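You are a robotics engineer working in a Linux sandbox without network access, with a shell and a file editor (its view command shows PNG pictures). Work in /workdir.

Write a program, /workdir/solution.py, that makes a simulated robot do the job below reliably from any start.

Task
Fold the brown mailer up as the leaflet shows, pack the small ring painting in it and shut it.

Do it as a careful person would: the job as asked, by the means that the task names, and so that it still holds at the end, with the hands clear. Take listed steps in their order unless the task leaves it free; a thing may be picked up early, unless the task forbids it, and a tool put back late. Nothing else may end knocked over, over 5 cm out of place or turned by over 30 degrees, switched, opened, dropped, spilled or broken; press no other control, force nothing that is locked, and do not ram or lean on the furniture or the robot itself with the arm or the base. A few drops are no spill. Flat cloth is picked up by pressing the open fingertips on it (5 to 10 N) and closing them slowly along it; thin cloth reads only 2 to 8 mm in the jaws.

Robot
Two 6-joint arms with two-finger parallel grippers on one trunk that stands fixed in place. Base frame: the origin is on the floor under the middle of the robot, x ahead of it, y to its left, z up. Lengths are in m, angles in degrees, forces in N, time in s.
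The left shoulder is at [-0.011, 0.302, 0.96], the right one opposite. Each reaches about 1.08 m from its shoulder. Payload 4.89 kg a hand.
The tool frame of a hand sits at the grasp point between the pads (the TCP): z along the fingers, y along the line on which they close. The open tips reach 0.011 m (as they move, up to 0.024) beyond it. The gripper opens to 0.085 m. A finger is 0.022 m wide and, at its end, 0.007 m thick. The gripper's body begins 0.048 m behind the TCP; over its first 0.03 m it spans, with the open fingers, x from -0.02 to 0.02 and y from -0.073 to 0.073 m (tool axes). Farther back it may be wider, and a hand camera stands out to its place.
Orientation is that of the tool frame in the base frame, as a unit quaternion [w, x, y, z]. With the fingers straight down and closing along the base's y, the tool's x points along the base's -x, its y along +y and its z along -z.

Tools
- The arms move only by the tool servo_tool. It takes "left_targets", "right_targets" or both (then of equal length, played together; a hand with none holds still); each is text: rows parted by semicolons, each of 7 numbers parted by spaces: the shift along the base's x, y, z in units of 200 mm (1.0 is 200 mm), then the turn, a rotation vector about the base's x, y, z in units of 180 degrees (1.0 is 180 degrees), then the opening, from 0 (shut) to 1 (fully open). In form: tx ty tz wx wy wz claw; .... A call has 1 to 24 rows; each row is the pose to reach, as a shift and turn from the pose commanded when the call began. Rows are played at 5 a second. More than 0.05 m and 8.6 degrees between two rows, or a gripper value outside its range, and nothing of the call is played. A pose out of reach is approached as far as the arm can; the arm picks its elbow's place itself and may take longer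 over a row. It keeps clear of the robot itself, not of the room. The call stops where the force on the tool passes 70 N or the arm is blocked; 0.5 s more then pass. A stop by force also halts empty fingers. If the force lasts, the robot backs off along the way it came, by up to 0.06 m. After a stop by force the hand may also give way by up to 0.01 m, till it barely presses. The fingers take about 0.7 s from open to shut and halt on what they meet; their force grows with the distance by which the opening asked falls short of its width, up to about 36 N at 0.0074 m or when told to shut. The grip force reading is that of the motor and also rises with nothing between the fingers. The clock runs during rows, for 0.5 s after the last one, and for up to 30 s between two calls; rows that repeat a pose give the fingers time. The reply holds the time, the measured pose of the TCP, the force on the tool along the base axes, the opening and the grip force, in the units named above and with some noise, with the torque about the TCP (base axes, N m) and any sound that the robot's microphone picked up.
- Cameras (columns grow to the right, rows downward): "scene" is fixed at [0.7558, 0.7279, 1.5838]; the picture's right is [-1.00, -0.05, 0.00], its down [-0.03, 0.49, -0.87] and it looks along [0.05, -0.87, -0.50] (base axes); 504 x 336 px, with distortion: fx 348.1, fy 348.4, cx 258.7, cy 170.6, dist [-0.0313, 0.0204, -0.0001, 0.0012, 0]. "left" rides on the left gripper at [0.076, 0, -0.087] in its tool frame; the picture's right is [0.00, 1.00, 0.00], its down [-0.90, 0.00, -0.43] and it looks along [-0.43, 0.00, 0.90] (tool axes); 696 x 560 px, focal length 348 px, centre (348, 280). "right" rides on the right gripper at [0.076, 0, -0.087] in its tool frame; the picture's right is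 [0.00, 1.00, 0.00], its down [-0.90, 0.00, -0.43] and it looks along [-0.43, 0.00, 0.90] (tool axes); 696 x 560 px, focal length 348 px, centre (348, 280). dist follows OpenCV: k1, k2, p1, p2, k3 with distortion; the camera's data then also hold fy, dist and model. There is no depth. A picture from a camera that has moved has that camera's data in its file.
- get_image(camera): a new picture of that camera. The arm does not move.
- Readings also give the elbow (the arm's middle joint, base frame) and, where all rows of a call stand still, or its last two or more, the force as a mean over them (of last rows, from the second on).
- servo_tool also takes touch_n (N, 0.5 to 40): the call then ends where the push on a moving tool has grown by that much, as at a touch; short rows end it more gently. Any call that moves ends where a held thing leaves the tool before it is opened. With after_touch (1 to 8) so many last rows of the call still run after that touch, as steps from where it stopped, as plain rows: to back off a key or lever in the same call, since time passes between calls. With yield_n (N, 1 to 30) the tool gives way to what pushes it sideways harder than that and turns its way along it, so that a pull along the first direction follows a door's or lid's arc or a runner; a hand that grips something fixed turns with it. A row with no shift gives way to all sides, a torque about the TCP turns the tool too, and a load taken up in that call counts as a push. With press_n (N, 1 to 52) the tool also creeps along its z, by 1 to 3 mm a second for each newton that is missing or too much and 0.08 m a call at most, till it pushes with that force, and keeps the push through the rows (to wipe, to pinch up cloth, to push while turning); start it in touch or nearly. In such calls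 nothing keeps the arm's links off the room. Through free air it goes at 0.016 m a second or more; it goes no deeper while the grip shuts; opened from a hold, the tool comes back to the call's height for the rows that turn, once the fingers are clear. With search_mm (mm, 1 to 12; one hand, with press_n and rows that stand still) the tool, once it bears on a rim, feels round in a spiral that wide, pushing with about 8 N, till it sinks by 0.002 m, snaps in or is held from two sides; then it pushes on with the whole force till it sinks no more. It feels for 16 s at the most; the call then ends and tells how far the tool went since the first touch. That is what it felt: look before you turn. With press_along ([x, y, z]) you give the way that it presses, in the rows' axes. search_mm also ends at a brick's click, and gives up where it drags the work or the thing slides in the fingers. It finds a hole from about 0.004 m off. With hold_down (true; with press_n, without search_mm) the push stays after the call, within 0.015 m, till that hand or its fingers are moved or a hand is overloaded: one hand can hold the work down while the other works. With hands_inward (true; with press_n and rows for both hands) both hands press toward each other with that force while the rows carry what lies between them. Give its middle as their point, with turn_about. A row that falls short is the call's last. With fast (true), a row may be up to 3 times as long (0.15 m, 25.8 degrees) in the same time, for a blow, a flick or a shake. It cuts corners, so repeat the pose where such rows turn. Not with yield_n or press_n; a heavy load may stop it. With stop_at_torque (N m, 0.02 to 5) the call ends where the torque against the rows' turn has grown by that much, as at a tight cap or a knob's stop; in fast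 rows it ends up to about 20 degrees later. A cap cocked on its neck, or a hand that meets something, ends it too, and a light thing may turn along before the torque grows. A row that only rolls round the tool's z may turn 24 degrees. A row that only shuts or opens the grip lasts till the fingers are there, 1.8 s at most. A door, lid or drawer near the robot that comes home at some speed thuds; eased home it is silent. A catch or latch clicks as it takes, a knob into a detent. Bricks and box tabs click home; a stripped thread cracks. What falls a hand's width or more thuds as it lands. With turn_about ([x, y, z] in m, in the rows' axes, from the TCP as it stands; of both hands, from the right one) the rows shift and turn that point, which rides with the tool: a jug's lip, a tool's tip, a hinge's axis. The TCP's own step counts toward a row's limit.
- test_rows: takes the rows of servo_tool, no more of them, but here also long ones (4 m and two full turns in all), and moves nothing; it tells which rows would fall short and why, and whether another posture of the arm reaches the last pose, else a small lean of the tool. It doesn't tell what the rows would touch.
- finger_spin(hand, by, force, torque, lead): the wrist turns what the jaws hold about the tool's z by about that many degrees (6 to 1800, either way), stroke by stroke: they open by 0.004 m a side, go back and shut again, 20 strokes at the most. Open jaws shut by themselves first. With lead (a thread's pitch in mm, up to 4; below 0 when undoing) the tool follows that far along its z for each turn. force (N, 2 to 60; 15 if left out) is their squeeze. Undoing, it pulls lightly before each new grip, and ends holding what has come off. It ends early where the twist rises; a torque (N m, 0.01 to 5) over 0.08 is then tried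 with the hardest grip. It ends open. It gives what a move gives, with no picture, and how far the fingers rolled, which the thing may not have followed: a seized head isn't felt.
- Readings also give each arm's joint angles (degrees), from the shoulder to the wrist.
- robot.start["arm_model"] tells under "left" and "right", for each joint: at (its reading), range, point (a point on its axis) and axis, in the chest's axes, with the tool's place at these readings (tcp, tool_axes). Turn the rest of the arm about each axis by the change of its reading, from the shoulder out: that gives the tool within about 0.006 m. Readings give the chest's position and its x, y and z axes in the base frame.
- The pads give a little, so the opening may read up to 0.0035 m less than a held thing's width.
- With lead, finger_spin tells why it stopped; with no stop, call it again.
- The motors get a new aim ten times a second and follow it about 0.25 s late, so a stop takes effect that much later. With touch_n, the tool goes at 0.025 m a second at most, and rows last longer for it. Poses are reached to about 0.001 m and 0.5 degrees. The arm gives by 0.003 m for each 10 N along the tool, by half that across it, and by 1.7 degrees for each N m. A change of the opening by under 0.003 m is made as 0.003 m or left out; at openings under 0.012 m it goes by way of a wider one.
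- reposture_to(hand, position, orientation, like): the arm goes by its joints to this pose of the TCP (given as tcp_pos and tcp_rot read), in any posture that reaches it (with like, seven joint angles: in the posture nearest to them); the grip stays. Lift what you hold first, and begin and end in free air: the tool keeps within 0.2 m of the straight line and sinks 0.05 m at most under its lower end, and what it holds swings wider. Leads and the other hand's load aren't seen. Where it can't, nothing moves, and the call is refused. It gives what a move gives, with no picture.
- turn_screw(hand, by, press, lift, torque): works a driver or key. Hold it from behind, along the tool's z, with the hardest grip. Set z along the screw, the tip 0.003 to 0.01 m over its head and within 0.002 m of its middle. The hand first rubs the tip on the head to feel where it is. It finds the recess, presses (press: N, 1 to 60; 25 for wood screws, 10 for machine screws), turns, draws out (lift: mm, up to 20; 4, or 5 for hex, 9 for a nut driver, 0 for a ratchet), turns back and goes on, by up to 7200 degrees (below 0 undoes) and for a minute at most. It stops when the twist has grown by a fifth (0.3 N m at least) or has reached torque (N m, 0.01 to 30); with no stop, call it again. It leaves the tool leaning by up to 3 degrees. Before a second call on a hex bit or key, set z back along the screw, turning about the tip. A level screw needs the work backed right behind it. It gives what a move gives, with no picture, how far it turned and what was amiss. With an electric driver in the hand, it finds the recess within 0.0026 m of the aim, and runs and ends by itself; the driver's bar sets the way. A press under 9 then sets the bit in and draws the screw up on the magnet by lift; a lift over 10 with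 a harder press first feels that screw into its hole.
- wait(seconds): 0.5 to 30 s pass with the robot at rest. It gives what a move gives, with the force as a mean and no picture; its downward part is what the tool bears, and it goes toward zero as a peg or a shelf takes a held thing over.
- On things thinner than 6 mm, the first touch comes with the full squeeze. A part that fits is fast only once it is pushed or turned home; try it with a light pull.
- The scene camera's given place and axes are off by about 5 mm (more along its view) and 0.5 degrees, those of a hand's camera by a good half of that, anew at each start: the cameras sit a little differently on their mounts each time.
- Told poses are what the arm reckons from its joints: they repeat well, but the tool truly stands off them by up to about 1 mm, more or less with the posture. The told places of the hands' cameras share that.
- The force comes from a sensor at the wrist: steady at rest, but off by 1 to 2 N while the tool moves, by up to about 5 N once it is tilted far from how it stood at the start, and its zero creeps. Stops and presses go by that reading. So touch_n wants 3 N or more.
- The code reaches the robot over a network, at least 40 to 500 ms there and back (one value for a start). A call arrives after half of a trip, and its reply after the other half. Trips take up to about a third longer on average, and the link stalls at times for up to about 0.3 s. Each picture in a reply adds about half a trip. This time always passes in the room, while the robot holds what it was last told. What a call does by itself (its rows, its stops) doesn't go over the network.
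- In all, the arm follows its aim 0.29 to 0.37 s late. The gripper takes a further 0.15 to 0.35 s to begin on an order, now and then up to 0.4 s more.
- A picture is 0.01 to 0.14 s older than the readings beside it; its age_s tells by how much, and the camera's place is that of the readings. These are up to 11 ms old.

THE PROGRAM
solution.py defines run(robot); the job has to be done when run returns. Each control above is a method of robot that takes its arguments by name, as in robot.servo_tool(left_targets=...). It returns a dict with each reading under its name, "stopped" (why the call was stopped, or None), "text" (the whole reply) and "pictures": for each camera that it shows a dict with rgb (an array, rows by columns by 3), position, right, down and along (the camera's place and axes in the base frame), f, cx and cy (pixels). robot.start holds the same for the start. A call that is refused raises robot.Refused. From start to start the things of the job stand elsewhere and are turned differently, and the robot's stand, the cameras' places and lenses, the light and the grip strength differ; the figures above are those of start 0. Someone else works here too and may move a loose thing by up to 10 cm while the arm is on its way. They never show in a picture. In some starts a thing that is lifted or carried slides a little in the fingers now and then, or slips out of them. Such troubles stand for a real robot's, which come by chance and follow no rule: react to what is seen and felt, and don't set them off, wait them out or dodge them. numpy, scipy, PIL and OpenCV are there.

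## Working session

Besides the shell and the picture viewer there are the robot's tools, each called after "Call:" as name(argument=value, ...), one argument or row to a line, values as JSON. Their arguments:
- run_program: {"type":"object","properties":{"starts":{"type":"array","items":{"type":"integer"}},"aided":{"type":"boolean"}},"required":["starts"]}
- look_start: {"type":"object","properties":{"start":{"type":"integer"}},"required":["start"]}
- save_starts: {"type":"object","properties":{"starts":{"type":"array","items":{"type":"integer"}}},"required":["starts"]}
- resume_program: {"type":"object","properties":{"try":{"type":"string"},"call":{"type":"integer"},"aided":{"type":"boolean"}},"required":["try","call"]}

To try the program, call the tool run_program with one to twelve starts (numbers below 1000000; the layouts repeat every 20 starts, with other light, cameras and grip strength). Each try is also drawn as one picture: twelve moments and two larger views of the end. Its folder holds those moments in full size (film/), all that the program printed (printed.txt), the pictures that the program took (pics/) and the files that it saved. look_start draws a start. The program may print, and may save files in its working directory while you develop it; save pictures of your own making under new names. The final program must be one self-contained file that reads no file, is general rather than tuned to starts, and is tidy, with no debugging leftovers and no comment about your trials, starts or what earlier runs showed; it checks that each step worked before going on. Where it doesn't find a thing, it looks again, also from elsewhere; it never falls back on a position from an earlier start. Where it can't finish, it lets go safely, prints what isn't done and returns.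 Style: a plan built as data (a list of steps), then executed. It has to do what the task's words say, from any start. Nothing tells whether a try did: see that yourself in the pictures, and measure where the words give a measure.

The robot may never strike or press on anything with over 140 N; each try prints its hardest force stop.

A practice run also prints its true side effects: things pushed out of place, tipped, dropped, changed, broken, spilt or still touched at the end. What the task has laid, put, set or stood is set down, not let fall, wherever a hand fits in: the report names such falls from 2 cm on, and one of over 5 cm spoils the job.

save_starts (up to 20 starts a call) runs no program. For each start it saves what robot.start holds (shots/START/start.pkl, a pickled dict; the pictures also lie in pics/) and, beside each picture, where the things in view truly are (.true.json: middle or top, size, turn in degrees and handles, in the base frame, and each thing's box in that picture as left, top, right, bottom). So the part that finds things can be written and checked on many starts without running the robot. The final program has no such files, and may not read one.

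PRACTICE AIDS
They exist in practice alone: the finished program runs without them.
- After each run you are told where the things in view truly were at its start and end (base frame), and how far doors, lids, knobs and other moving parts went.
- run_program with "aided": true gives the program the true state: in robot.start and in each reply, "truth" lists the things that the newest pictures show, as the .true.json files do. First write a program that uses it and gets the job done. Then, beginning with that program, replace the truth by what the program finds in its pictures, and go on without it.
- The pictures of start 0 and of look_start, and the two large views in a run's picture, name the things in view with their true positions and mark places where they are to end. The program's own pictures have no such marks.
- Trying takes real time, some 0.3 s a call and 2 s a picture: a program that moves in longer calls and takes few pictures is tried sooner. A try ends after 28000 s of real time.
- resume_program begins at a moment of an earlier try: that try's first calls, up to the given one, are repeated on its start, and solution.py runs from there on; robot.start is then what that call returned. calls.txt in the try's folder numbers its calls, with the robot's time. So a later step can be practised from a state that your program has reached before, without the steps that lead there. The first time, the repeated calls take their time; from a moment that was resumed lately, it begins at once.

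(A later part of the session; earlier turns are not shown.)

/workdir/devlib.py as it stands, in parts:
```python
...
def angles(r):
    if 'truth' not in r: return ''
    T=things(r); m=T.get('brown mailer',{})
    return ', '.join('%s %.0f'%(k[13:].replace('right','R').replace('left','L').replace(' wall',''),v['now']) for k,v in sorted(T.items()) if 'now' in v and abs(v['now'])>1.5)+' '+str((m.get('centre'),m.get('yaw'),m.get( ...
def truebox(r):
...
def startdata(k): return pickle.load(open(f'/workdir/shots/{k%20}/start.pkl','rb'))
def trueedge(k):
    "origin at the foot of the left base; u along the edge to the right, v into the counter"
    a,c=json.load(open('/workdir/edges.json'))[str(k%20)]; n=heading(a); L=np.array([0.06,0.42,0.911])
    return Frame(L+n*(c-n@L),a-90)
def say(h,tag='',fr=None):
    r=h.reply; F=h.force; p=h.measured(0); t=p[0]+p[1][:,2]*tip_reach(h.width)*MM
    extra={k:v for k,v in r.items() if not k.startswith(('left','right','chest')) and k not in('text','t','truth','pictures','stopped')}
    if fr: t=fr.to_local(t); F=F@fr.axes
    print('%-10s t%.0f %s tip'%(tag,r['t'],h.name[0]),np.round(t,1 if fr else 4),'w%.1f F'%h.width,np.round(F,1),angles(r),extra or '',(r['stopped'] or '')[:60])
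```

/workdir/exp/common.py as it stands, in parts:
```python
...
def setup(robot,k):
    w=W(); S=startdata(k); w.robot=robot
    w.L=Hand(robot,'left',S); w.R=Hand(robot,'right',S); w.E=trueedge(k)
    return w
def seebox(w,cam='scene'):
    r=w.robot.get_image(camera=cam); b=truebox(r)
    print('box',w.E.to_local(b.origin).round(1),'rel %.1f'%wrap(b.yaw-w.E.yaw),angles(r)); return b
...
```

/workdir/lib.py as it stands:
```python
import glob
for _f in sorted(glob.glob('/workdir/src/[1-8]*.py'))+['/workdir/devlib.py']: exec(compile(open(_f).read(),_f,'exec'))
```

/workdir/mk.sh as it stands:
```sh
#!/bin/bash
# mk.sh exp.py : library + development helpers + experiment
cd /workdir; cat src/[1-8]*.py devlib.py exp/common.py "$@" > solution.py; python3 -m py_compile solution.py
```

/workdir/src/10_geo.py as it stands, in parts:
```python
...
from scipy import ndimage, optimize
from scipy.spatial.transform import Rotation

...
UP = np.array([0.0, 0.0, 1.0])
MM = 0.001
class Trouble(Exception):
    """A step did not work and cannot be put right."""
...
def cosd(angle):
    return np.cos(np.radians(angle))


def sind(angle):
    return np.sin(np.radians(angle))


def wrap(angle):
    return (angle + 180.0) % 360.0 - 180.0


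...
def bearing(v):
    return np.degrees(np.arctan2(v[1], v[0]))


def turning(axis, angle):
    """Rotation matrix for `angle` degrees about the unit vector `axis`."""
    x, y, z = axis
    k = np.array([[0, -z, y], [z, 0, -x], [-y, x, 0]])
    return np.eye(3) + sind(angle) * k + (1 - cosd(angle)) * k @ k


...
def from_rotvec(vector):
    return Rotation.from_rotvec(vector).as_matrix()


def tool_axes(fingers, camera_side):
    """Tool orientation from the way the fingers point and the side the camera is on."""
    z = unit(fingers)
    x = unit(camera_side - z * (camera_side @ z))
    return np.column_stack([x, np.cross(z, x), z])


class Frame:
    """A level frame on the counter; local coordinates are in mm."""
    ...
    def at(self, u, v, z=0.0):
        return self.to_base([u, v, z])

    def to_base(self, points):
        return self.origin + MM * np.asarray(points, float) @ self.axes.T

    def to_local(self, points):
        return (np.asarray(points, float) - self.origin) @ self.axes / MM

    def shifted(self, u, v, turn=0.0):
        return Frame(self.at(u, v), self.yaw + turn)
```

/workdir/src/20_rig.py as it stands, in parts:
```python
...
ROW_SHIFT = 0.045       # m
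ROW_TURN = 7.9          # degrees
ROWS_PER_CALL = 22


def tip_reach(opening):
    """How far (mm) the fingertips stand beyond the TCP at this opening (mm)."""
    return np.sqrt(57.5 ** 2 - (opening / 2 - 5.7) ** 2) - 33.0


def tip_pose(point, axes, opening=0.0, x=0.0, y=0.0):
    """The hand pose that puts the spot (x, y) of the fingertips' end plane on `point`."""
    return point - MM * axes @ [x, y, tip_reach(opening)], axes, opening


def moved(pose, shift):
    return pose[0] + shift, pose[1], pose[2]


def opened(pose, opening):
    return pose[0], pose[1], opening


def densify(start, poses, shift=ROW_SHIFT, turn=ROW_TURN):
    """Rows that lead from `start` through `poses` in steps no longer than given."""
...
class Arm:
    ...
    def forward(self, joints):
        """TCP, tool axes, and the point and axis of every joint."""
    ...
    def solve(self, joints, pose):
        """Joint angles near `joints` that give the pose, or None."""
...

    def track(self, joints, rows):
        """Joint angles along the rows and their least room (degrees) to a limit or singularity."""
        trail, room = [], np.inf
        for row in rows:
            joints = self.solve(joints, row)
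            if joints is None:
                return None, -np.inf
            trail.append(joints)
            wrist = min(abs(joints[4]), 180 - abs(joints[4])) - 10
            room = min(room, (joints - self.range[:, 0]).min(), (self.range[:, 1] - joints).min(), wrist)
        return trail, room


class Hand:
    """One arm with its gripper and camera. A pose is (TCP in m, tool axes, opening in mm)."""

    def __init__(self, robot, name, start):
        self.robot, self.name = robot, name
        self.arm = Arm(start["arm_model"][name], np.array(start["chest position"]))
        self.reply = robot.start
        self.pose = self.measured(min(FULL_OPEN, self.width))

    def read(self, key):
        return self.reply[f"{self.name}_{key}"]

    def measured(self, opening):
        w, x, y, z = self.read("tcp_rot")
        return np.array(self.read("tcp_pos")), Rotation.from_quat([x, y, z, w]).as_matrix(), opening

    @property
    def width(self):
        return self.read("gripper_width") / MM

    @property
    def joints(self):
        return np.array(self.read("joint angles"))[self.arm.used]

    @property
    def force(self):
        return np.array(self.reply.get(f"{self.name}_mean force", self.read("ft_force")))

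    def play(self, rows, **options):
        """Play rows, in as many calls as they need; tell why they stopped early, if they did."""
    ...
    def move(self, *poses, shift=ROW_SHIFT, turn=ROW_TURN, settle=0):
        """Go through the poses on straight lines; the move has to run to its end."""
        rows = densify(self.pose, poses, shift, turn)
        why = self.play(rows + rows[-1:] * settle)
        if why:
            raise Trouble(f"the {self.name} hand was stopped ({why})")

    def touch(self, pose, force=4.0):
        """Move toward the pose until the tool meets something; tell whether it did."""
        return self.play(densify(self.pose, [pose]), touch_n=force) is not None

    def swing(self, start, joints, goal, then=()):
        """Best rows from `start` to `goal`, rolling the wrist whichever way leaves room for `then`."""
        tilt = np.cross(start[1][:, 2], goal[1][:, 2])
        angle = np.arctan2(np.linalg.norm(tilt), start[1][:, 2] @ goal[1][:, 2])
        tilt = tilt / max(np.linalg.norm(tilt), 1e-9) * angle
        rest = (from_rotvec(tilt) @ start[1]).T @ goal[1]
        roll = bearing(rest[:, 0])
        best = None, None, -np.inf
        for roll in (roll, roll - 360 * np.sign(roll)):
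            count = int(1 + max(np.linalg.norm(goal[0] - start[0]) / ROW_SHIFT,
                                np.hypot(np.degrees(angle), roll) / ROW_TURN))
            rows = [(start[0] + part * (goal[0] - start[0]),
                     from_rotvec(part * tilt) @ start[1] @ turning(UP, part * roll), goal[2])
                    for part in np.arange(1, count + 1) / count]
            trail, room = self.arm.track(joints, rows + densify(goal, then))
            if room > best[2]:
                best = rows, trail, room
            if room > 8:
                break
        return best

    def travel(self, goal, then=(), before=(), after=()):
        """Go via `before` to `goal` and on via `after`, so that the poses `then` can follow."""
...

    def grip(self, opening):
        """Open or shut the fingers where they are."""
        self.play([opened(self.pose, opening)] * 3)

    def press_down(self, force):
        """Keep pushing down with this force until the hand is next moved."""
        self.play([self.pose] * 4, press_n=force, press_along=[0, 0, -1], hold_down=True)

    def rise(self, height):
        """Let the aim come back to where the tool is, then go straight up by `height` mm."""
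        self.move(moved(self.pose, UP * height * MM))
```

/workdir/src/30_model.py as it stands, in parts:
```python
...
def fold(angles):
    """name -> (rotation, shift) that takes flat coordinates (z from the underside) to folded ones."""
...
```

View /workdir/v/a.png

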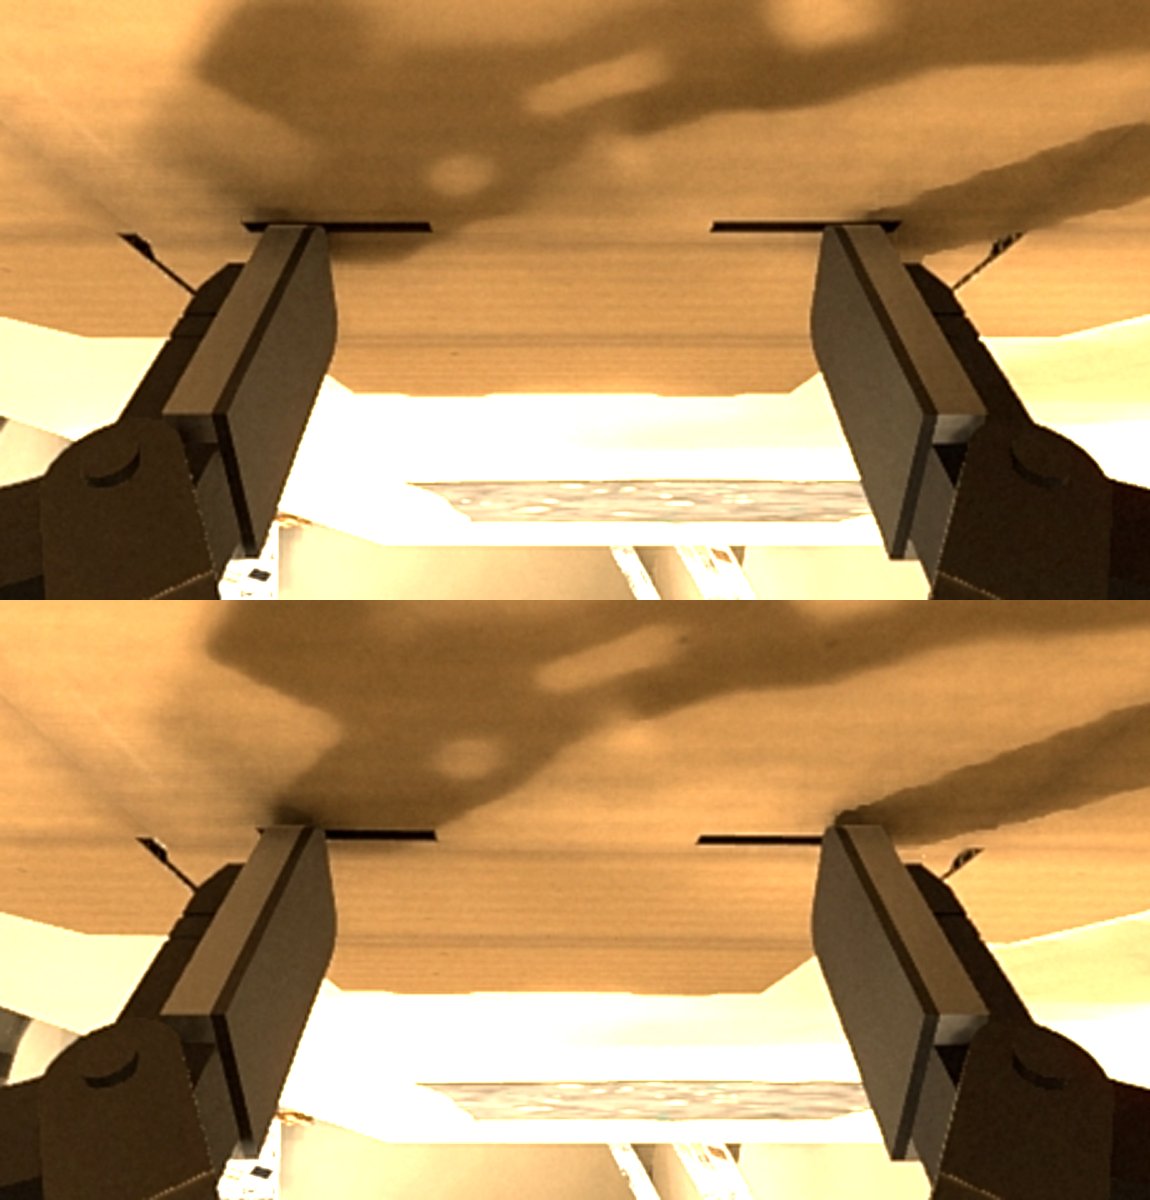

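```bash
cd /workdir && cat > exp/e11.py <<'EOF'
def run(robot):
    w=setup(robot,2); E=w.E; h=w.R
    box=seebox(w,'right')
    h.pose=opened(h.pose,70); h.rise(40)
    ax=tool_axes(-UP,-box.u)
    h.move(tip_pose(box.at(225,20,40),ax,50),tip_pose(box.at(225,20,8),ax,50),settle=2); say(h,'above',box)
    h.touch(tip_pose(box.at(225,20,-3),ax,50),3); say(h,'table',box)
    h.move(moved(h.pose,UP*0.0008),settle=2); say(h,'hover',box)
    def go(tag,du,dv,turn,step,ang=3):
        b=box
        c=b.at(0,58); R=turning(UP,turn); p=h.pose
        P=[(c+turning(UP,t*turn)@(p[0]-c)+t*MM*(du*b.u+dv*b.v),turning(UP,t*turn)@p[1],50) for t in np.linspace(0,1,5)[1:]]
        h.play(densify(p,P,step,ang)); say(h,tag,truebox(h.reply))
    go('-u slow',-12,0,0,0.002)
    go('-u slow',-10,0,0,0.002)
    robot.get_image(camera='right')
    go('-u slow',-30,0,0,0.004)
    go('-u fast',-30,0,0,0.015)
    robot.get_image(camera='right')
EOF
./mk.sh exp/e11.py
```

```text
(no output)
```

Call:
resume_program(
  try="010_start2",
  call=4,
  aided=true,
)

```text
start 2: the program ran to its end; ended at 26 s after 11 calls; force stops 0; side effects: art box right inner is still touched; picture: runs/013_start2/film.png
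truly, at the start (base frame, m): brown mailer middle [0.745, -0.301, 0.913], turned -132.0 degrees; small ring painting middle [0.99, -0.064, 0.967], turned -8.0 degrees; brown mailer inside top [0.748, -0.304, 0.914], turned -132.0 degrees; brown mailer right front ear middle [0.602, -0.329, 0.913], turned to -0.0 degrees (shut 90.0, open 0.0); brown mailer right inner wall middle [0.625, -0.434, 0.913], turned to 0.0 degrees (shut 90.0, open 0.0); brown mailer right wall top middle [0.645, -0.412, 0.913], turned to -0.0 degrees (shut 90.0, open 0.0); brown mailer right outer wall middle [0.665, -0.39, 0.913], turned to -0.0 degrees (shut 90.0, open 0.0)
truly, at the end (base frame, m): brown mailer middle [0.805, -0.268, 0.913], turned -139.0 degrees; small ring painting middle [0.991, -0.063, 0.967], turned -8.0 degrees; brown mailer right inner wall middle [0.669, -0.384, 0.912], turned to 0.0 degrees (shut 90.0, open 0.0); brown mailer right wall top middle [0.692, -0.365, 0.912], turned to -0.0 degrees (shut 90.0, open 0.0); brown mailer right outer wall middle [0.714, -0.346, 0.913], turned to -0.0 degrees (shut 90.0, open 0.0); brown mailer right back ear middle [0.773, -0.41, 0.913], turned to 0.0 degrees (shut 90.0, open 0.0); brown mailer right front ear middle [0.66, -0.278, 0.913], turned to 0.0 degrees (shut 90.0, open 0.0); side cupboard drawer middle [0.6, -0.513, 0.753], slid to 0.0 (shut 0.0, open 0.4); brown mailer back wall middle [0.863, -0.335, 0.913], turned to -0.0 degrees (shut 90.0, open 0.0); brown mailer front wall middle [0.748, -0.201, 0.913], turned to 0.0 degrees (shut 90.0, open 0.0); brown mailer lid middle [0.919, -0.4, 0.912], turned to 0.0 degrees (shut 90.0, open 0.0); brown mailer left inner wall middle [0.942, -0.151, 0.913],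 turned to 0.0 degrees (shut 90.0, open 0.0)
truly, parts that move: brown mailer right front ear turns from 90 (shut) to 0 (open) degrees: -0 at the start, -0 to -0 on the way, 0 at the end; brown mailer right inner wall turns from 90 (shut) to 0 (open) degrees: 0 at the start, 0 to 0 on the way, 0 at the end; brown mailer right wall top turns from 90 (shut) to 0 (open) degrees: -0 at the start, -0 to -0 on the way, -0 at the end; brown mailer right outer wall turns from 90 (shut) to 0 (open) degrees: -0 at the start, -0 to -0 on the way, -0 at the end; brown mailer right back ear turns from 90 (shut) to 0 (open) degrees: -0 at the start, -0 to -0 on the way, 0 at the end; brown mailer back wall turns from 90 (shut) to 0 (open) degrees: -0.1 at the start, -0.1 to -0 on the way, -0 at the end; brown mailer front wall turns from 90 (shut) to 0 (open) degrees: -0 at the start, -0 to -0 on the way, 0 at the end; brown mailer right lid wing turns from 90 (shut) to 0 (open) degrees: 0 at the start, 0 to 0 on the way, 0 at the end
box [ 16.8 192.    0. ] rel 3.4  ([0.745, -0.301, 0.913], -132.0, 0)
above      t12 r tip [225.6  20.    8.1] w50.3 F [ 0.2  0.5 -0.5]  ([0.745, -0.301, 0.913], -132.0, 0)  
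table      t14 r tip [225.7  19.9  -0.2] w50.3 F [-0.4  0.2  0.7]  ([0.745, -0.301, 0.913], -132.0, 0) {'stopped in row 1 (right hand)': "the force on the tool changed by as much as was asked; the commanded pose now lies on the row's line, as far along as the tool got"} stopped in row 1 (right hand): the force on the tool changed
hover      t16 r tip [226.   19.9   1. ] w50.3 F [ 0.1  0.1 -0.2]  ([0.745, -0.301, 0.913], -132.0, 0)  
-u slow    t18 r tip [215.1  20.3   0.6] w50.3 F [ 0.7 -0.2  0.4]  ([0.746, -0.3, 0.913], -132.0, 0)  
-u slow    t20 r tip [215.6  20.1   0.5] w50.3 F [0.8 0.3 0. ]  ([0.753, -0.292, 0.913], -132.0, 0)  
-u slow    t23 r tip [216.3  22.9   0.7] w50.0 F [ 1.6  0.3 -0.2]  ([0.78, -0.273, 0.912], -135.0, 0)  
-u fast    t25 r tip [207.4  23.1   2.8] w50.7 F [3.6 1.1 5.2]  ([0.805, -0.268, 0.913], -139.0, 0)
```

```bash
cd /workdir && cat > exp/e11.py <<'EOF'
def run(robot):
    w=setup(robot,2); E=w.E; h=w.R
    box=seebox(w,'right')
    h.pose=opened(h.pose,70); h.rise(40)
    ax=tool_axes(-UP,-box.v)
    h.travel(tip_pose(box.at(0,20,50),ax,85),after=[tip_pose(box.at(0,20,9),ax,85)])
    h.touch(tip_pose(box.at(0,20,-3),ax,85),4); say(h,'card',box)
    def go(tag,du,dv,step,press):
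        b=truebox(h.reply); p0=h.measured(0)[0]
        h.play([h.pose]*4,press_n=press,press_along=[0,0,-1],hold_down=True)
        h.play(densify(h.pose,[moved(h.pose,MM*(du*E.u+dv*E.v))],step),press_n=press,press_along=[0,0,-1],hold_down=True); say(h,tag,truebox(h.reply))
        print('    hand',((h.measured(0)[0]-p0)@E.axes*1000).round(1),'box',((truebox(h.reply).origin-b.origin)@E.axes*1000).round(1))
    for press in (8,20,35):
        go('slow %d'%press,0,-60,0.005,press)
        go('mid %d'%press,0,60,0.012,press)
        go('fast %d'%press,60,0,0.03,press)
        go('mid %d'%press,-60,0,0.012,press)
EOF
./mk.sh exp/e11.py
```

```text
(no output)
```

Call:
resume_program(
  try="010_start2",
  call=4,
  aided=true,
)

```text
start 2: the program ran to its end; ended at 60 s after 28 calls; force stops 2, the hardest at 70 N; side effects: art box is still touched; picture: runs/014_start2/film.png
truly, at the start (base frame, m): brown mailer middle [0.745, -0.301, 0.913], turned -132.0 degrees; small ring painting middle [0.99, -0.064, 0.967], turned -8.0 degrees; brown mailer inside top [0.748, -0.304, 0.914], turned -132.0 degrees; brown mailer right front ear middle [0.602, -0.329, 0.913], turned to -0.0 degrees (shut 90.0, open 0.0); brown mailer right inner wall middle [0.625, -0.434, 0.913], turned to 0.0 degrees (shut 90.0, open 0.0); brown mailer right wall top middle [0.645, -0.412, 0.913], turned to -0.0 degrees (shut 90.0, open 0.0); brown mailer right outer wall middle [0.665, -0.39, 0.913], turned to -0.0 degrees (shut 90.0, open 0.0)
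truly, at the end (base frame, m): brown mailer middle [0.704, -0.26, 0.912], turned -137.0 degrees; small ring painting middle [0.99, -0.064, 0.967], turned -8.0 degrees; brown mailer inside top [0.707, -0.263, 0.914], turned -137.0 degrees; brown mailer back wall middle [0.764, -0.324, 0.913], turned to 0.0 degrees (shut 90.0, open 0.0); brown mailer right outer wall middle [0.616, -0.342, 0.913], turned to 0.4 degrees (shut 90.0, open 0.0); brown mailer front wall middle [0.644, -0.196, 0.913], turned to 0.1 degrees (shut 90.0, open 0.0); brown mailer right back ear middle [0.678, -0.403, 0.913], turned to 0.5 degrees (shut 90.0, open 0.0); brown mailer left outer wall middle [0.792, -0.178, 0.913], turned to 0.3 degrees (shut 90.0, open 0.0); brown mailer lid middle [0.823, -0.387, 0.913], turned to -0.0 degrees (shut 90.0, open 0.0); brown mailer right front ear middle [0.559, -0.277, 0.913], turned to 0.2 degrees (shut 90.0, open 0.0); brown mailer right inner wall middle [0.573, -0.382, 0.913], turned to 0.0 degrees (shut 90.0, open 0.0); brown mailer left inner wall middle [0.835, -0.138, 0.913], turned to -0.0 degrees (shut 90.0, open 0.0); side cupboard drawer middle [0.6, -0.513, 0.753], slid to 0.0 (shut 0.0, open 0.4); picture holder middle [0.99, -0.064, 0.928], turned -8.0 degrees; wide side unit top drawer middle [1.012, -0.094, 0.751], slid to 0.0 (shut 0.0, open 0.4)
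truly, parts that move: brown mailer right front ear turns from 90 (shut) to 0 (open) degrees: -0 at the start, -0 to 0.2 on the way, 0.2 at the end; brown mailer right inner wall turns from 90 (shut) to 0 (open) degrees: 0 at the start, 0 to 0 on the way, 0 at the end; brown mailer right wall top turns from 90 (shut) to 0 (open) degrees: -0 at the start, -0 to 0.1 on the way, 0.1 at the end; brown mailer right outer wall turns from 90 (shut) to 0 (open) degrees: -0 at the start, -0 to 0.6 on the way, 0.4 at the end; brown mailer right back ear turns from 90 (shut) to 0 (open) degrees: -0 at the start, -0 to 0.5 on the way, 0.5 at the end; brown mailer back wall turns from 90 (shut) to 0 (open) degrees: -0.1 at the start, -0.1 to -0 on the way, 0 at the end; brown mailer front wall turns from 90 (shut) to 0 (open) degrees: -0 at the start, -0 to 0.1 on the way, 0.1 at the end; brown mailer right lid wing turns from 90 (shut) to 0 (open) degrees: 0 at the start, 0 to 0.1 on the way, 0.1 at the end
]  ([0.711, -0.265, 0.912], -133.0, 0)  
    hand [ -0.2 -59.    0. ] box [ -0.4 -49.5   0. ]
mid 8      t24 r tip [ 2.4 34.6  2.5] w85.8 F [ 0.4 -2.8  4.6]  ([0.736, -0.289, 0.912], -133.0, 0)  
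    hand [-0.2 58.1 -0.4] box [-1.6 34.1  0. ]
fast 8     t27 r tip [35.8 33.1  2.3] w86.6 F [-3.1  0.4  7.8]  ([0.718, -0.307, 0.912], -132.0, 0)  
    hand [58.5  0.7 -0.5] box [25.5  0.2  0. ]
mid 8      t30 r tip [ 4.2 33.3  2.4] w85.8 F [ 4.4 -0.5  8.8]  ([0.737, -0.29, 0.912], -133.0, 0)  
    hand [-56.6   0.4   0.4] box [-25.3   2.2   0. ]
slow 20    t35 r tip [ 5.7 29.   1.4] w88.1 F [ 1.4  9.  19.6]  ([0.704, -0.251, 0.912], -133.0, 0)  
    hand [ -1.7 -55.9  -2. ] box [ -3.7 -51.7   0. ]
mid 20     t39 r tip [ 7.6 36.6  0.9] w88.1 F [ 0.2 -9.  17.9]  ([0.736, -0.282, 0.912], -132.0, 0)  
    hand [-0.4 52.5 -0.5] box [-1.2 44.7  0. ]
fast 20    t42 r tip [16.4 36.8  3.2] w85.5 F [ 3.8 -1.1  6.4]  ([0.722, -0.3, 0.912], -132.0, 0) {'stopped in row 2 (right hand)': 'the held thing left the tool; the commanded pose is now the measured one'} stopped in row 2 (right hand): the held thing left the tool;
    hand [31.5  4.1  3.5] box [22.6  3.3  0. ]
mid 20     t46 r tip [-1.1 34.5  2.2] w85.8 F [10.1 -1.2 18.8]  ([0.756, -0.272, 0.912], -135.0, 0)  
    hand [-59.7   0.8  -1.2] box [-44.2   4.1   0. ]
slow 35    t51 r tip [ 0.7 29.   1. ] w88.1 F [ 1.2 18.9 35.4]  ([0.728, -0.235, 0.912], -137.0, 0)  
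    hand [ -2.9 -52.4  -2.2] box [ -5.8 -46.7   0. ]
mid 35     t54 r tip [ 0.1 28.9  1.3] w87.7 F [ 0.5 -1.4  4.2]  ([0.728, -0.235, 0.912], -137.0, 0) {'stops so far': '1, the hardest at 70 N', 'stopped in row 3 (right hand)': 'the force on the tool passed its limit at 70 N (the readings are from after the stop); the commanded pose is now the measured one'} stopped in row 3 (right hand): the force on the tool passed 
    hand [-0.9  0.8  0.5] box [-0.1  0.7  0. ]
fast 35    t57 r tip [16.8 30.1  0.8] w85.5 F [-17.5  -0.1  35.5]  ([0.704, -0.259, 0.912], -137.0, 0) {'stops so far': '1, the hardest at 70 N'} 
    hand [51.5  0.8  0.5] box [34.4  0.2  0. ]
mid 35     t60 r tip [11.8 29.8  1.8] w87.3 F [ 1.2 -0.7  5.6]  ([0.704, -0.26, 0.912], -137.0, 0) {'stops so far': '2, the hardest at 70 N', 'stopped in row 4 (right hand)': 'the force on the tool passed its limit at 70 N (the readings are from after the stop); the commanded pose is now the measured one'} stopped in row 4 (right hand): the force on the tool passed 
    hand [-5.2  0.4  0.2] box [0.4 0.4 0. ]
```

```bash
cd /workdir && cat > exp/common.py <<'EOF'
class W: pass
def setup(robot,k):
    w=W(); S=startdata(k); w.robot=robot
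    w.L=Hand(robot,'left',S); w.R=Hand(robot,'right',S); w.E=trueedge(k)
    return w
def seebox(w,cam='scene'):
    r=w.robot.get_image(camera=cam); b=truebox(r)
    print('box',w.E.to_local(b.origin).round(1),'rel %.1f'%wrap(b.yaw-w.E.yaw),angles(r)); return b
def drag(w,goal):
    h=w.R; box=truebox(h.reply) if 'truth' in h.reply else seebox(w)
    ax=tool_axes(-UP,w.E.v)
    h.travel(tip_pose(box.at(0,30,50),ax,0),after=[tip_pose(box.at(0,30,9),ax,0)])
    h.touch(tip_pose(box.at(0,30,-3),ax,0),5); h.press_down(17)
    for i in range(3):
        d=goal-truebox(h.reply).origin
        if np.linalg.norm(d)<0.004: break
        h.play(densify(h.pose,[moved(h.pose,d*1.12)],0.009),press_n=17,press_along=[0,0,-1],hold_down=True); say(h,'drag',w.E)
    h.rise(20); h.rise(100)
def ear_pose(box,side,end,angle=0,opening=0,back=0,skew=35,lift=0):
    R,t=fold({'front' if end<0 else 'back':angle})['front' if end<0 else 'back']
    f=-np.array([side*cosd(skew),end*sind(skew),0]); c=np.array([-side*sind(skew),end*cosd(skew),0])
    p=np.array([side*116,end*85,1.5])-f*back
    ax=tool_axes(box.axes@R@f,box.axes@R@c)
    pos,ax,_=tip_pose(box.to_base(R@p+t+[0,0,lift]),ax,0)
    return pos,ax,opening
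def fold_wall(w,box,side,end,top=132,hold=12):
    h=w.L
    arc=[ear_pose(box,side,end,a,lift=1.5*sind(min(a,90))) for a in np.arange(0,top+0.1,top/19)]
    h.move(*arc); say(h,'top',box)
    w.robot.wait(seconds=hold)
    h.move(*[ear_pose(box,side,end,a,lift=1.0) for a in np.linspace(top,82,8)[1:]]); say(h,'back',box)
    h.grip(25); say(h,'open',box)
    h.move(ear_pose(box,side,end,82,25,back=60)); say(h,'out',box)
EOF
cat > exp/e12.py <<'EOF'
def run(robot):
    w=setup(robot,2); E=w.E; L=w.L
    box=seebox(w)
    drag(w,E.at(40,55))
    w.R.move(moved(w.R.pose,0.2*E.u+0.1*UP))
    box=seebox(w); side=1
    C=box.at(0,58); d=wrap(E.yaw-90-box.yaw)
    goal=Frame(E.at(0,97),box.yaw+d)
    fr=[Frame(C+t*(goal.at(0,58)-C),box.yaw+t*d).shifted(0,-58) for t in np.linspace(0,1,16)]
    P=[ear_pose(f,side,-1) for f in fr]+[ear_pose(goal,side,-1,a) for a in range(0,135,7)]
    L.travel(ear_pose(box,side,-1,0,40,back=70),then=P,after=[ear_pose(box,side,-1,0,40)]); say(L,'at ear',box)
    seebox(w,'left')
    L.grip(0); say(L,'pinched',box)
    L.move(*P[:16],shift=0.02); say(L,'turned',goal)
    box=seebox(w)
    fold_wall(w,goal,side,-1)
    box=seebox(w)
    P=[ear_pose(box,side,1,a) for a in range(0,135,7)]
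    L.travel(ear_pose(box,side,1,0,40,back=90),before=[moved(L.pose,-0.08*E.v)],then=P,after=[ear_pose(box,side,1,0,40)]); say(L,'at ear',box)
    L.grip(0); say(L,'pinched',box)
    fold_wall(w,box,side,1)
    box=seebox(w); seebox(w,'left')
EOF
./mk.sh exp/e12.py
```

```text
(no output)
```

Call:
run_program(
  starts=[2],
  aided=true,
)

```text
start 2: the program crashed; ended at 21 s after 11 calls; force stops 0; side effects: none; picture: runs/015_start2/film.png
truly, at the start (base frame, m): brown mailer middle [0.745, -0.301, 0.913], turned -132.0 degrees; small ring painting middle [0.99, -0.064, 0.967], turned -8.0 degrees; brown mailer inside top [0.748, -0.304, 0.914], turned -132.0 degrees; brown mailer right front ear middle [0.602, -0.329, 0.913], turned to -0.0 degrees (shut 90.0, open 0.0); brown mailer right inner wall middle [0.625, -0.434, 0.913], turned to 0.0 degrees (shut 90.0, open 0.0); brown mailer right wall top middle [0.645, -0.412, 0.913], turned to -0.0 degrees (shut 90.0, open 0.0); brown mailer right outer wall middle [0.665, -0.39, 0.913], turned to -0.0 degrees (shut 90.0, open 0.0)
truly, at the end (base frame, m): brown mailer middle [0.632, -0.219, 0.913], turned -132.0 degrees; small ring painting middle [0.99, -0.064, 0.967], turned -8.0 degrees; brown mailer inside top [0.635, -0.221, 0.914], turned -132.0 degrees; brown mailer right inner wall middle [0.511, -0.351, 0.913], turned to -0.0 degrees (shut 90.0, open 0.0); brown mailer right wall top middle [0.531, -0.33, 0.913], turned to -0.0 degrees (shut 90.0, open 0.0); brown mailer right outer wall middle [0.551, -0.307, 0.913], turned to 0.0 degrees (shut 90.0, open 0.0); brown mailer right front ear middle [0.489, -0.247, 0.913], turned to 0.1 degrees (shut 90.0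, open 0.0); brown mailer right back ear middle [0.617, -0.364, 0.913], turned to 0.0 degrees (shut 90.0, open 0.0); brown mailer front wall middle [0.567, -0.16, 0.912], turned to 0.1 degrees (shut 90.0, open 0.0); brown mailer right lid wing middle [0.694, -0.412, 0.913], turned to 0.0 degrees (shut 90.0, open 0.0); brown mailer back wall middle [0.697, -0.278, 0.913], turned to -0.1 degrees (shut 90.0, open 0.0); brown mailer left front ear middle [0.646, -0.074, 0.913], turned to 0.1 degrees (shut 90.0, open 0.0); brown mailer lid middle [0.761, -0.336, 0.913], turned to 0.0 degrees (shut 90.0, open 0.0); brown mailer left outer wall middle [0.712, -0.13, 0.913], turned to 0.0 degrees (shut 90.0, open 0.0); brown mailer left wall top middle [0.732, -0.108, 0.913], turned to -0.0 degrees (shut 90.0, open 0.0); brown mailer left inner wall middle [0.752, -0.086, 0.913], turned to -0.0 degrees (shut 90.0, open 0.0)
truly, parts that move: brown mailer right front ear turns from 90 (shut) to 0 (open) degrees: -0 at the start, -0 to 0.1 on the way, 0.1 at the end; brown mailer right inner wall turns from 90 (shut) to 0 (open) degrees: 0 at the start, 0 to 0 on the way, -0 at the end; brown mailer right wall top turns from 90 (shut) to 0 (open) degrees: -0 at the start, -0 to -0 on the way, -0 at the end; brown mailer right outer wall turns from 90 (shut) to 0 (open) degrees: -0 at the start, -0 to -0 on the way, 0 at the end; brown mailer back wall turns from 90 (shut) to 0 (open) degrees: -0.1 at the start, -0.1 to -0 on the way, -0.1 at the end; brown mailer front wall turns from 90 (shut) to 0 (open) degrees: -0 at the start, -0 to 0.1 on the way, 0.1 at the end; brown mailer left outer wall turns from 90 (shut) to 0 (open) degrees: -0 at the start, -0 to -0 on the way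, 0 at the end; brown mailer left back ear turns from 90 (shut) to 0 (open) degrees: -0 at the start, -0 to 0.1 on the way, 0.1 at the end
box [ 16.6 192.    0. ] rel 3.5  ([0.745, -0.301, 0.913], -132.0, 0)
drag       t13 r tip [40.2 72.3  2.1] w0.0 F [-0.4  7.9 15.2]  ([0.657, -0.234, 0.912], -132.0, 0)  
drag       t14 r tip [47.8 41.8  2.3] w0.0 F [-2.3  9.  17.2]  ([0.638, -0.221, 0.913], -132.0, 0)  
drag       t16 r tip [50.5 35.3  2.3] w0.0 F [-3.4  8.2 16.8]  ([0.633, -0.219, 0.913], -132.0, 0)  
box [39.9 53.7  0. ] rel 3.5  ([0.632, -0.219, 0.913], -132.0, 0)
Traceback (most recent call last):
  File "solution.py", line 405, in run
    L.travel(ear_pose(box,side,-1,0,40,back=70),then=P,after=[ear_pose(box,side,-1,0,40)]); say(L,'at ear',box)
    ~~~~~~~~^^^^^^^^^^^^^^^^^^^^^^^^^^^^^^^^^^^^^^^^^^^^^^^^^^^^^^^^^^^^^^^^^^^^^^^^^^^^^^
  File "solution.py", line 260, in travel
    raise Trouble(f"the {self.name} arm cannot reach where it is needed")
<run_path>.Trouble: the left arm cannot reach where it is needed
```

```bash
cd /workdir && cat >> lib.py <<'EOF'
exec(compile(open('/workdir/exp/common.py').read(),'common','exec'))
class Fake:
    def __init__(s,k): s.start=startdata(k)
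def fake(k): return setup(Fake(k),k)
EOF
cat > exp/plan2.py <<'EOF'
from lib import *
w=fake(2); E=w.E; L=w.L
box=Frame(E.at(40,54),E.yaw+3.5); side=1
C=box.at(0,58); d=wrap(E.yaw-90-box.yaw)
goal=Frame(E.at(0,97),box.yaw+d)
fr=[Frame(C+t*(goal.at(0,58)-C),box.yaw+t*d).shifted(0,-58) for t in np.linspace(0,1,16)]
P=[ear_pose(f,side,-1) for f in fr]+[ear_pose(goal,side,-1,a) for a in range(0,135,7)]
g=ear_pose(box,side,-1,0,40,back=70)
rows,trail,room=L.swing(L.pose,L.joints,g,[]); print(room)
j=L.joints
for i,r in enumerate((rows or [])+densify(g,P)):
    j=L.arm.solve(j,r)
    if j is None: print('fail',i); break
    if i%2==0: print(i,E.to_local(r[0]).round(0),j.round(0))
EOF
./py exp/plan2.py
```

```text
-4.815367133906989
0 [ -36. -266.  243.] [29.  2. 88. 94. 94. 24.]
2 [   4. -238.  208.] [ 38.   3.  95. 110. 104.  21.]
4 [  43. -211.  174.] [ 47.   8.  99. 123. 116.  18.]
6 [  83. -183.  139.] [ 55.  16. 100. 135. 128.  12.]
8 [ 123. -156.  105.] [ 61.  26.  99. 145. 141.   5.]
10 [ 162. -128.   70.] [ 66.  37.  94. 154. 154.  -5.]
12 [ 202. -101.   36.] [ 69.  51.  84. 167. 166. -22.]
14 [241. -73.   1.] [ 72.  79.  46. 215. 175. -90.]
16 [182. -36.   1.] [ 66.  79.  47. 216. 169. -90.]
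18 [149. -66.   1.] [ 63.  68.  73. 231. 154. -90.]
20 [111. -88.   1.] [ 57.  62.  91. 243. 135. -90.]
22 [  70. -100.    1.] [ 48.  58. 104. 252. 114. -90.]
24 [  28. -103.    1.] [ 37.  57. 110. 257.  90. -90.]
26 [-13. -95.   1.] [ 25.  57. 110. 256.  66. -90.]
28 [-51. -79.   1.] [ 16.  58. 103. 251.  45. -90.]
30 [-85. -54.   1.] [ 11.  62.  90. 242.  27. -90.]
32 [-99. -39.   1.] [ 10.  65.  82. 237.  20. -90.]
34 [-98. -39.  11.] [  10.   56.   92.  217.   22. -122.]
36 [-95. -39.  19.] [  12.   49.   98.  203.   29. -144.]
38 [-89. -39.  27.] [  14.   43.  101.  195.   37. -159.]
40 [-82. -39.  32.] [  16.   39.  103.  192.   47. -170.]
42 [-74. -39.  37.] [  20.   36.  105.  191.   58. -180.]
44 [-65. -39.  39.] [  24.   35.  105.  192.   69. -188.]
46 [-56. -39.  39.] [  28.   35.  106.  195.   80. -197.]
48 [-47. -39.  36.] [  32.   37.  105.  200.   91. -205.]
50 [-40. -39.  32.] [  36.   40.  104.  206.  101. -215.]
```

```bash
cd /workdir && sed -i 's/c=np.array(\[-side\*sind(skew),end\*cosd(skew),0\])/c=-np.array([-side*sind(skew),end*cosd(skew),0])/; s/skew=35,lift=0/skew=30,lift=0/' exp/common.py && cat > exp/plan2.py <<'EOF'
from lib import *
w=fake(2); E=w.E; L=w.L
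box=Frame(E.at(40,54),E.yaw+3.5); side=1
C=box.at(0,58); d=wrap(E.yaw-90-box.yaw)
goal=Frame(E.at(40,97),box.yaw+d)
fr=[Frame(C+t*(goal.at(0,58)-C),box.yaw+t*d).shifted(0,-58) for t in np.linspace(0,1,16)]
for sk in (35,45,55):
  P=[ear_pose(f,side,-1,skew=sk) for f in fr]
  g=ear_pose(box,side,-1,0,40,back=70,skew=sk)
  rows,trail,room=L.swing(L.pose,L.joints,g,P); print(sk,room,trail[len(rows)-1].round(0),trail[-1].round(0))
  if sk==45: j0=trail[-1]; p0=P[-1]
for end in (-1,1):
  P=[ear_pose(goal,side,end,a) for a in range(0,135,7)]
  rows,trail,room=L.swing(p0,j0,ear_pose(goal,side,end,0,40,back=70),P); print(end,room,trail[len(rows)-1].round(0),trail[-1].round(0))
EOF
./py exp/plan2.py
cat > exp/e12.py <<'EOF'
def run(robot):
    w=setup(robot,2); E=w.E; L=w.L
    box=seebox(w); side=1
    C=box.at(0,58); d=wrap(E.yaw-90-box.yaw)
    goal=Frame(E.at(40,97),box.yaw+d)
    fr=[Frame(C+t*(goal.at(0,58)-C),box.yaw+t*d).shifted(0,-58) for t in np.linspace(0,1,16)]
    P=[ear_pose(f,side,-1,skew=45,lift=0.7) for f in fr]
    L.travel(ear_pose(box,side,-1,0,40,back=70,skew=45),then=P,after=[ear_pose(box,side,-1,0,40,skew=45)]); say(L,'at ear',box)
    seebox(w,'left')
    L.grip(0); say(L,'pinched',box)
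    L.move(*P,shift=0.02); say(L,'turned',goal)
    L.grip(25)
    box=seebox(w)
    L.move(ear_pose(box,side,-1,0,25)); L.grip(0); say(L,'pinched',box)
    fold_wall(w,box,side,-1)
    box=seebox(w)
    P=[ear_pose(box,side,1,a) for a in range(0,135,7)]
    L.travel(ear_pose(box,side,1,0,40,back=90),before=[moved(L.pose,-0.08*E.v)],then=P,after=[ear_pose(box,side,1,0,40)]); say(L,'at ear',box)
    L.grip(0); say(L,'pinched',box)
    fold_wall(w,box,side,1)
    box=seebox(w); seebox(w,'left')
EOF
./mk.sh exp/e12.py; cat runs/015_start2/calls.txt
```

```text
35 -4.814234757734965 [ 72.  79.  46. 215. 175.  90.] [ 13.  64.  85. 239.  23.  90.]
45 1.4966494099792431 [ 71.  72.  64. 225. 164.  90.] [ 12.  67.  76. 233.  11.  90.]
55 -8.950369501182495 [ 69.  66.  78. 234. 152.  90.] [ 12.  71.  66. 227.   1.  90.]
-1 6.800014252197023 [  8.  60.  97. 247.  22.  90.] [ 40.  44. 104. 215. 105. -41.]
1 5.366139296375948 [ 63.  62.  90. 242. 137. -90.] [ 31.  43. 106. 213.  57.  32.]
1 0.2 s get_image
2 5.0 s servo_tool
3 6.6 s servo_tool
4 8.2 s servo_tool
5 12.8 s servo_tool
6 14.5 s servo_tool
7 15.6 s servo_tool
8 16.7 s servo_tool
9 18.3 s servo_tool
10 20.1 s servo_tool
11 20.4 s get_image
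```

Call:
resume_program(
  try="015_start2",
  call=10,
  aided=true,
)

```text
start 2: the program crashed; ended at 24 s after 2 calls; force stops 0; side effects: none; picture: runs/016_start2/film.png
truly, at the start (base frame, m): brown mailer middle [0.745, -0.301, 0.913], turned -132.0 degrees; small ring painting middle [0.99, -0.064, 0.967], turned -8.0 degrees; brown mailer inside top [0.748, -0.304, 0.914], turned -132.0 degrees; brown mailer right front ear middle [0.602, -0.329, 0.913], turned to -0.0 degrees (shut 90.0, open 0.0); brown mailer right inner wall middle [0.625, -0.434, 0.913], turned to 0.0 degrees (shut 90.0, open 0.0); brown mailer right wall top middle [0.645, -0.412, 0.913], turned to -0.0 degrees (shut 90.0, open 0.0); brown mailer right outer wall middle [0.665, -0.39, 0.913], turned to -0.0 degrees (shut 90.0, open 0.0)
truly, at the end (base frame, m): brown mailer middle [0.632, -0.219, 0.913], turned -132.0 degrees; small ring painting middle [0.99, -0.064, 0.967], turned -8.0 degrees; brown mailer inside top [0.635, -0.221, 0.914], turned -132.0 degrees; brown mailer right front ear middle [0.489, -0.247, 0.913], turned to 0.1 degrees (shut 90.0, open 0.0); brown mailer front wall middle [0.567, -0.16, 0.912], turned to 0.1 degrees (shut 90.0, open 0.0); brown mailer right outer wall middle [0.551, -0.307, 0.913], turned to 0.0 degrees (shut 90.0, open 0.0); brown mailer right wall top middle [0.531, -0.33, 0.913], turned to -0.0 degrees (shut 90.0, open 0.0); brown mailer right inner wall middle [0.511, -0.351, 0.913], turned to -0.0 degrees (shut 90.0, open 0.0); brown mailer left front ear middle [0.646, -0.074, 0.913], turned to 0.1 degrees (shut 90.0, open 0.0); brown mailer right back ear middle [0.617, -0.364, 0.913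], turned to 0.0 degrees (shut 90.0, open 0.0); brown mailer back wall middle [0.697, -0.278, 0.913], turned to -0.1 degrees (shut 90.0, open 0.0); brown mailer left outer wall middle [0.712, -0.13, 0.913], turned to 0.0 degrees (shut 90.0, open 0.0); brown mailer left wall top middle [0.732, -0.108, 0.913], turned to -0.0 degrees (shut 90.0, open 0.0); brown mailer right lid wing middle [0.694, -0.412, 0.913], turned to 0.0 degrees (shut 90.0, open 0.0); brown mailer left inner wall middle [0.752, -0.086, 0.913], turned to -0.0 degrees (shut 90.0, open 0.0); brown mailer left back ear middle [0.775, -0.19, 0.913], turned to 0.1 degrees (shut 90.0, open 0.0)
truly, parts that move: brown mailer right front ear turns from 90 (shut) to 0 (open) degrees: -0 at the start, -0 to 0.1 on the way, 0.1 at the end; brown mailer right inner wall turns from 90 (shut) to 0 (open) degrees: 0 at the start, 0 to 0 on the way, -0 at the end; brown mailer right wall top turns from 90 (shut) to 0 (open) degrees: -0 at the start, -0 to -0 on the way, -0 at the end; brown mailer right outer wall turns from 90 (shut) to 0 (open) degrees: -0 at the start, -0 to -0 on the way, 0 at the end; brown mailer back wall turns from 90 (shut) to 0 (open) degrees: -0.1 at the start, -0.1 to -0 on the way, -0.1 at the end; brown mailer front wall turns from 90 (shut) to 0 (open) degrees: -0 at the start, -0 to 0.1 on the way, 0.1 at the end; brown mailer left outer wall turns from 90 (shut) to 0 (open) degrees: -0 at the start, -0 to -0 on the way, 0 at the end; brown mailer left back ear turns from 90 (shut) to 0 (open) degrees: -0 at the start, -0 to 0.1 on the way, 0.1 at the end
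box [39.9 53.7  0. ] rel 3.5  ([0.632, -0.219, 0.913], -132.0, 0)
Traceback (most recent call last):
  File "solution.py", line 402, in run
    L.travel(ear_pose(box,side,-1,0,40,back=70,skew=45),then=P,after=[ear_pose(box,side,-1,0,40,skew=45)]); say(L,'at ear',box)
    ~~~~~~~~^^^^^^^^^^^^^^^^^^^^^^^^^^^^^^^^^^^^^^^^^^^^^^^^^^^^^^^^^^^^^^^^^^^^^^^^^^^^^^^^^^^^^^^^^^^^^^
  File "solution.py", line 261, in travel
    self.move(*lead, *rows, *after)
    ~~~~~~~~~^^^^^^^^^^^^^^^^^^^^^^
  File "solution.py", line 226, in move
    raise Trouble(f"the {self.name} hand was stopped ({why})")
<run_path>.Trouble: the left hand was stopped (left hand out of reach, approached as far as the arm can: row 14 (row 14: the arm would meet the other arm; short by 0.012 m and 3.0 degrees))
```

```bash
cd /workdir && python3 - <<'EOF'
s=open('src/20_rig.py').read()
a=s.index('    def track(self, joints, rows):'); b=s.index('class Hand:')
s=s[:a]+'''    def slack(self, joints):
        """Degrees left to the nearest joint limit or to the wrist's singularity."""
        wrist = min(abs(joints[4]), 180 - abs(joints[4])) - 10
        return min((joints - self.range[:, 0]).min(), (self.range[:, 1] - joints).min(), wrist)

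    def body(self, joints):
        """Centres of the balls that cover the arm and its gripper; their radii are BODY_RADII."""
        tcp, tool, p, axes = self.forward(joints)
        elbow = p[2] + axes[2] * ((p[1] - p[2]) @ axes[2])
        chain = np.array([p[0] - 0.15 * UP, p[0], p[1], elbow, p[2], p[3], p[4], p[5], tcp - 0.1 * tool[:, 2]])
        links = [chain[i] + np.outer(np.arange(1, count + 1) / count, chain[i + 1] - chain[i])
                 for i, (count, _) in enumerate(LINK_BALLS)]
        return np.vstack(links + [tcp + MM * GRIPPER_BALLS[:, :3] @ tool.T])


'''+s[b:]
s=s.replace('''ROWS_PER_CALL = 22
''','''ROWS_PER_CALL = 22

# Balls that cover an arm: (count, radius) for each link from the foot out, and (x, y, z, radius)
# in the tool's axes for the gripper behind its fingers. Radii and places are in mm.
LINK_BALLS = [(2, 75), (2, 75), (6, 60), (2, 65), (7, 48), (2, 50), (2, 50), (3, 42)]
GRIPPER_BALLS = np.array([(0, 45, -60, 22), (0, -45, -60, 22), (0, 0, -65, 25), (78, 0, -96, 20)])
BODY_RADII = np.r_[[radius for count, radius in LINK_BALLS for _ in range(count)], GRIPPER_BALLS[:, 3]]
''')
a=s.index('    def swing('); b=s.index('    def grip(')
s=s[:a]+'''    def track(self, joints, rows):
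        """Joint angles along the rows, and the least room on the way (degrees, or half the mm to a thing)."""
        trail, room = [], np.inf
        other = self.other.arm.body(self.other.joints)
        for row in rows:
            joints = self.arm.solve(joints, row)
            if joints is None:
                return None, -np.inf
            trail.append(joints)
            balls = self.arm.body(joints)
            gaps = distance.cdist(balls, other) / MM - BODY_RADII[:, None] - BODY_RADII
            room = min(room, self.arm.slack(joints), gaps.min() / 2, self.room.clearance(balls[4:], BODY_RADII[4:]) / 2)
        return trail, room

    def swing(self, start, joints, goal, then=()):
        """Best rows from `start` to `goal`, rolling the wrist whichever way leaves room for `then`."""
        tilt = np.cross(start[1][:, 2], goal[1][:, 2])
        angle = np.arctan2(np.linalg.norm(tilt), start[1][:, 2] @ goal[1][:, 2])
        tilt = tilt / max(np.linalg.norm(tilt), 1e-9) * angle
        rest = (from_rotvec(tilt) @ start[1]).T @ goal[1]
        roll = bearing(rest[:, 0])
        best = None, None, -np.inf
        for roll in (roll, roll - 360 * np.sign(roll)):
            count = int(1 + max(np.linalg.norm(goal[0] - start[0]) / ROW_SHIFT,
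                                np.hypot(np.degrees(angle), roll) / ROW_TURN))
            rows = [(start[0] + part * (goal[0] - start[0]),
                     from_rotvec(part * tilt) @ start[1] @ turning(UP, part * roll), goal[2])
                    for part in np.arange(1, count + 1) / count]
            trail, room = self.track(joints, rows + densify(goal, then))
            if room > best[2]:
                best = rows, trail, room
            if room > 8:
                break
        return best

    def route(self, goal, then=(), before=(), after=()):
        """Rows via `before` to `goal` and on via `after`, and the room they and the poses `then` leave."""
        lead = densify(self.pose, before)
        trail, _ = self.track(self.joints, [self.pose] + lead)
        if trail is None:
            return None, -np.inf
        rows, _, room = self.swing(lead[-1] if lead else self.pose, trail[-1], goal, [*after, *then])
        return rows and [*lead, *rows, *after], room

    def travel(self, goal, then=(), before=(), after=()):
        rows, room = self.route(goal, then, before, after)
        if room < 0:
            raise Trouble(f"the {self.name} arm cannot reach where it is needed")
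        self.move(*rows)

'''+s[b:]
s=s.replace('''    def __init__(self, robot, name, start):
        self.robot, self.name = robot, name
''','''    def __init__(self, robot, name, start, room):
        self.robot, self.name, self.room, self.other = robot, name, room, None
''')
s=s.replace('''class Hand:''','''class Room:
    """What the arms keep clear of. The edge's frame has u along the counter's edge and v into it."""

    def __init__(self):
        self.edge = None
        self.posts = {}     # name -> (place, radius in mm, height in mm)

    def clearance(self, centres, radii):
        """Least gap (mm) between these balls and the counter or what stands on it."""
        local = self.edge.to_local(centres)
        gaps = [np.hypot(np.minimum(local[:, 1], 0), np.maximum(local[:, 2], 0))]
        for place, radius, height in self.posts.values():
            beside = np.linalg.norm((centres - place)[:, :2], axis=1) / MM - radius
            gaps.append(np.hypot(np.maximum(beside, 0), np.maximum(local[:, 2] - height, 0)))
        return (np.min(gaps, axis=0) - radii).min()


class Hand:''')
open('src/20_rig.py','w').write(s)
s=open('src/10_geo.py').read().replace('from scipy.spatial.transform','from scipy.spatial import distance\nfrom scipy.spatial.transform'); open('src/10_geo.py','w').write(s)
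s=open('exp/common.py').read().replace("w.L=Hand(robot,'left',S); w.R=Hand(robot,'right',S); w.E=trueedge(k)","w.room=Room(); w.L=Hand(robot,'left',S,w.room); w.R=Hand(robot,'right',S,w.room); w.E=w.room.edge=trueedge(k); w.L.other=w.R; w.R.other=w.L"); open('exp/common.py','w').write(s)
EOF
cat > exp/plan2.py <<'EOF'
from lib import *
w=fake(2); E=w.E; L=w.L; R=w.R
box=Frame(E.at(40,54),E.yaw+3.5); side=1
# right hand where it stood
rp=(E.at(250,35,2+24+120+100),tool_axes(-UP,E.v),0)
rows,trail,room=R.swing(R.pose,R.joints,rp); jr=trail[-1]
g=ear_pose(box,side,-1,0,40,back=70,skew=45)
rows,trail,room=L.swing(L.pose,L.joints,g,[]); print(room,len(rows))
for j in trail[-4:]:
    d=distance.cdist(L.arm.body(j),R.arm.body(jr))/MM-BODY_RADII[:,None]-BODY_RADII
    print(d.min().round(0),np.unravel_index(d.argmin(),d.shape),E.to_local(L.arm.forward(j)[2][5]).round(0))
print(E.to_local(R.arm.forward(jr)[2]).round(0))
EOF
./py exp/plan2.py
```

```text
4.507702613375926 17
30.0 (np.int64(20), np.int64(3)) [ 283. -211.   86.]
13.0 (np.int64(20), np.int64(3)) [ 302. -202.   58.]
16.0 (np.int64(20), np.int64(3)) [ 320. -191.   30.]
33.0 (np.int64(21), np.int64(3)) [ 338. -180.    2.]
[[ 589. -203.   49.]
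 [ 477. -284.   49.]
 [ 642. -288.  462.]
 [ 412.   29.  488.]
 [ 309.  -46.  488.]
 [ 250.   35.  388.]]
```

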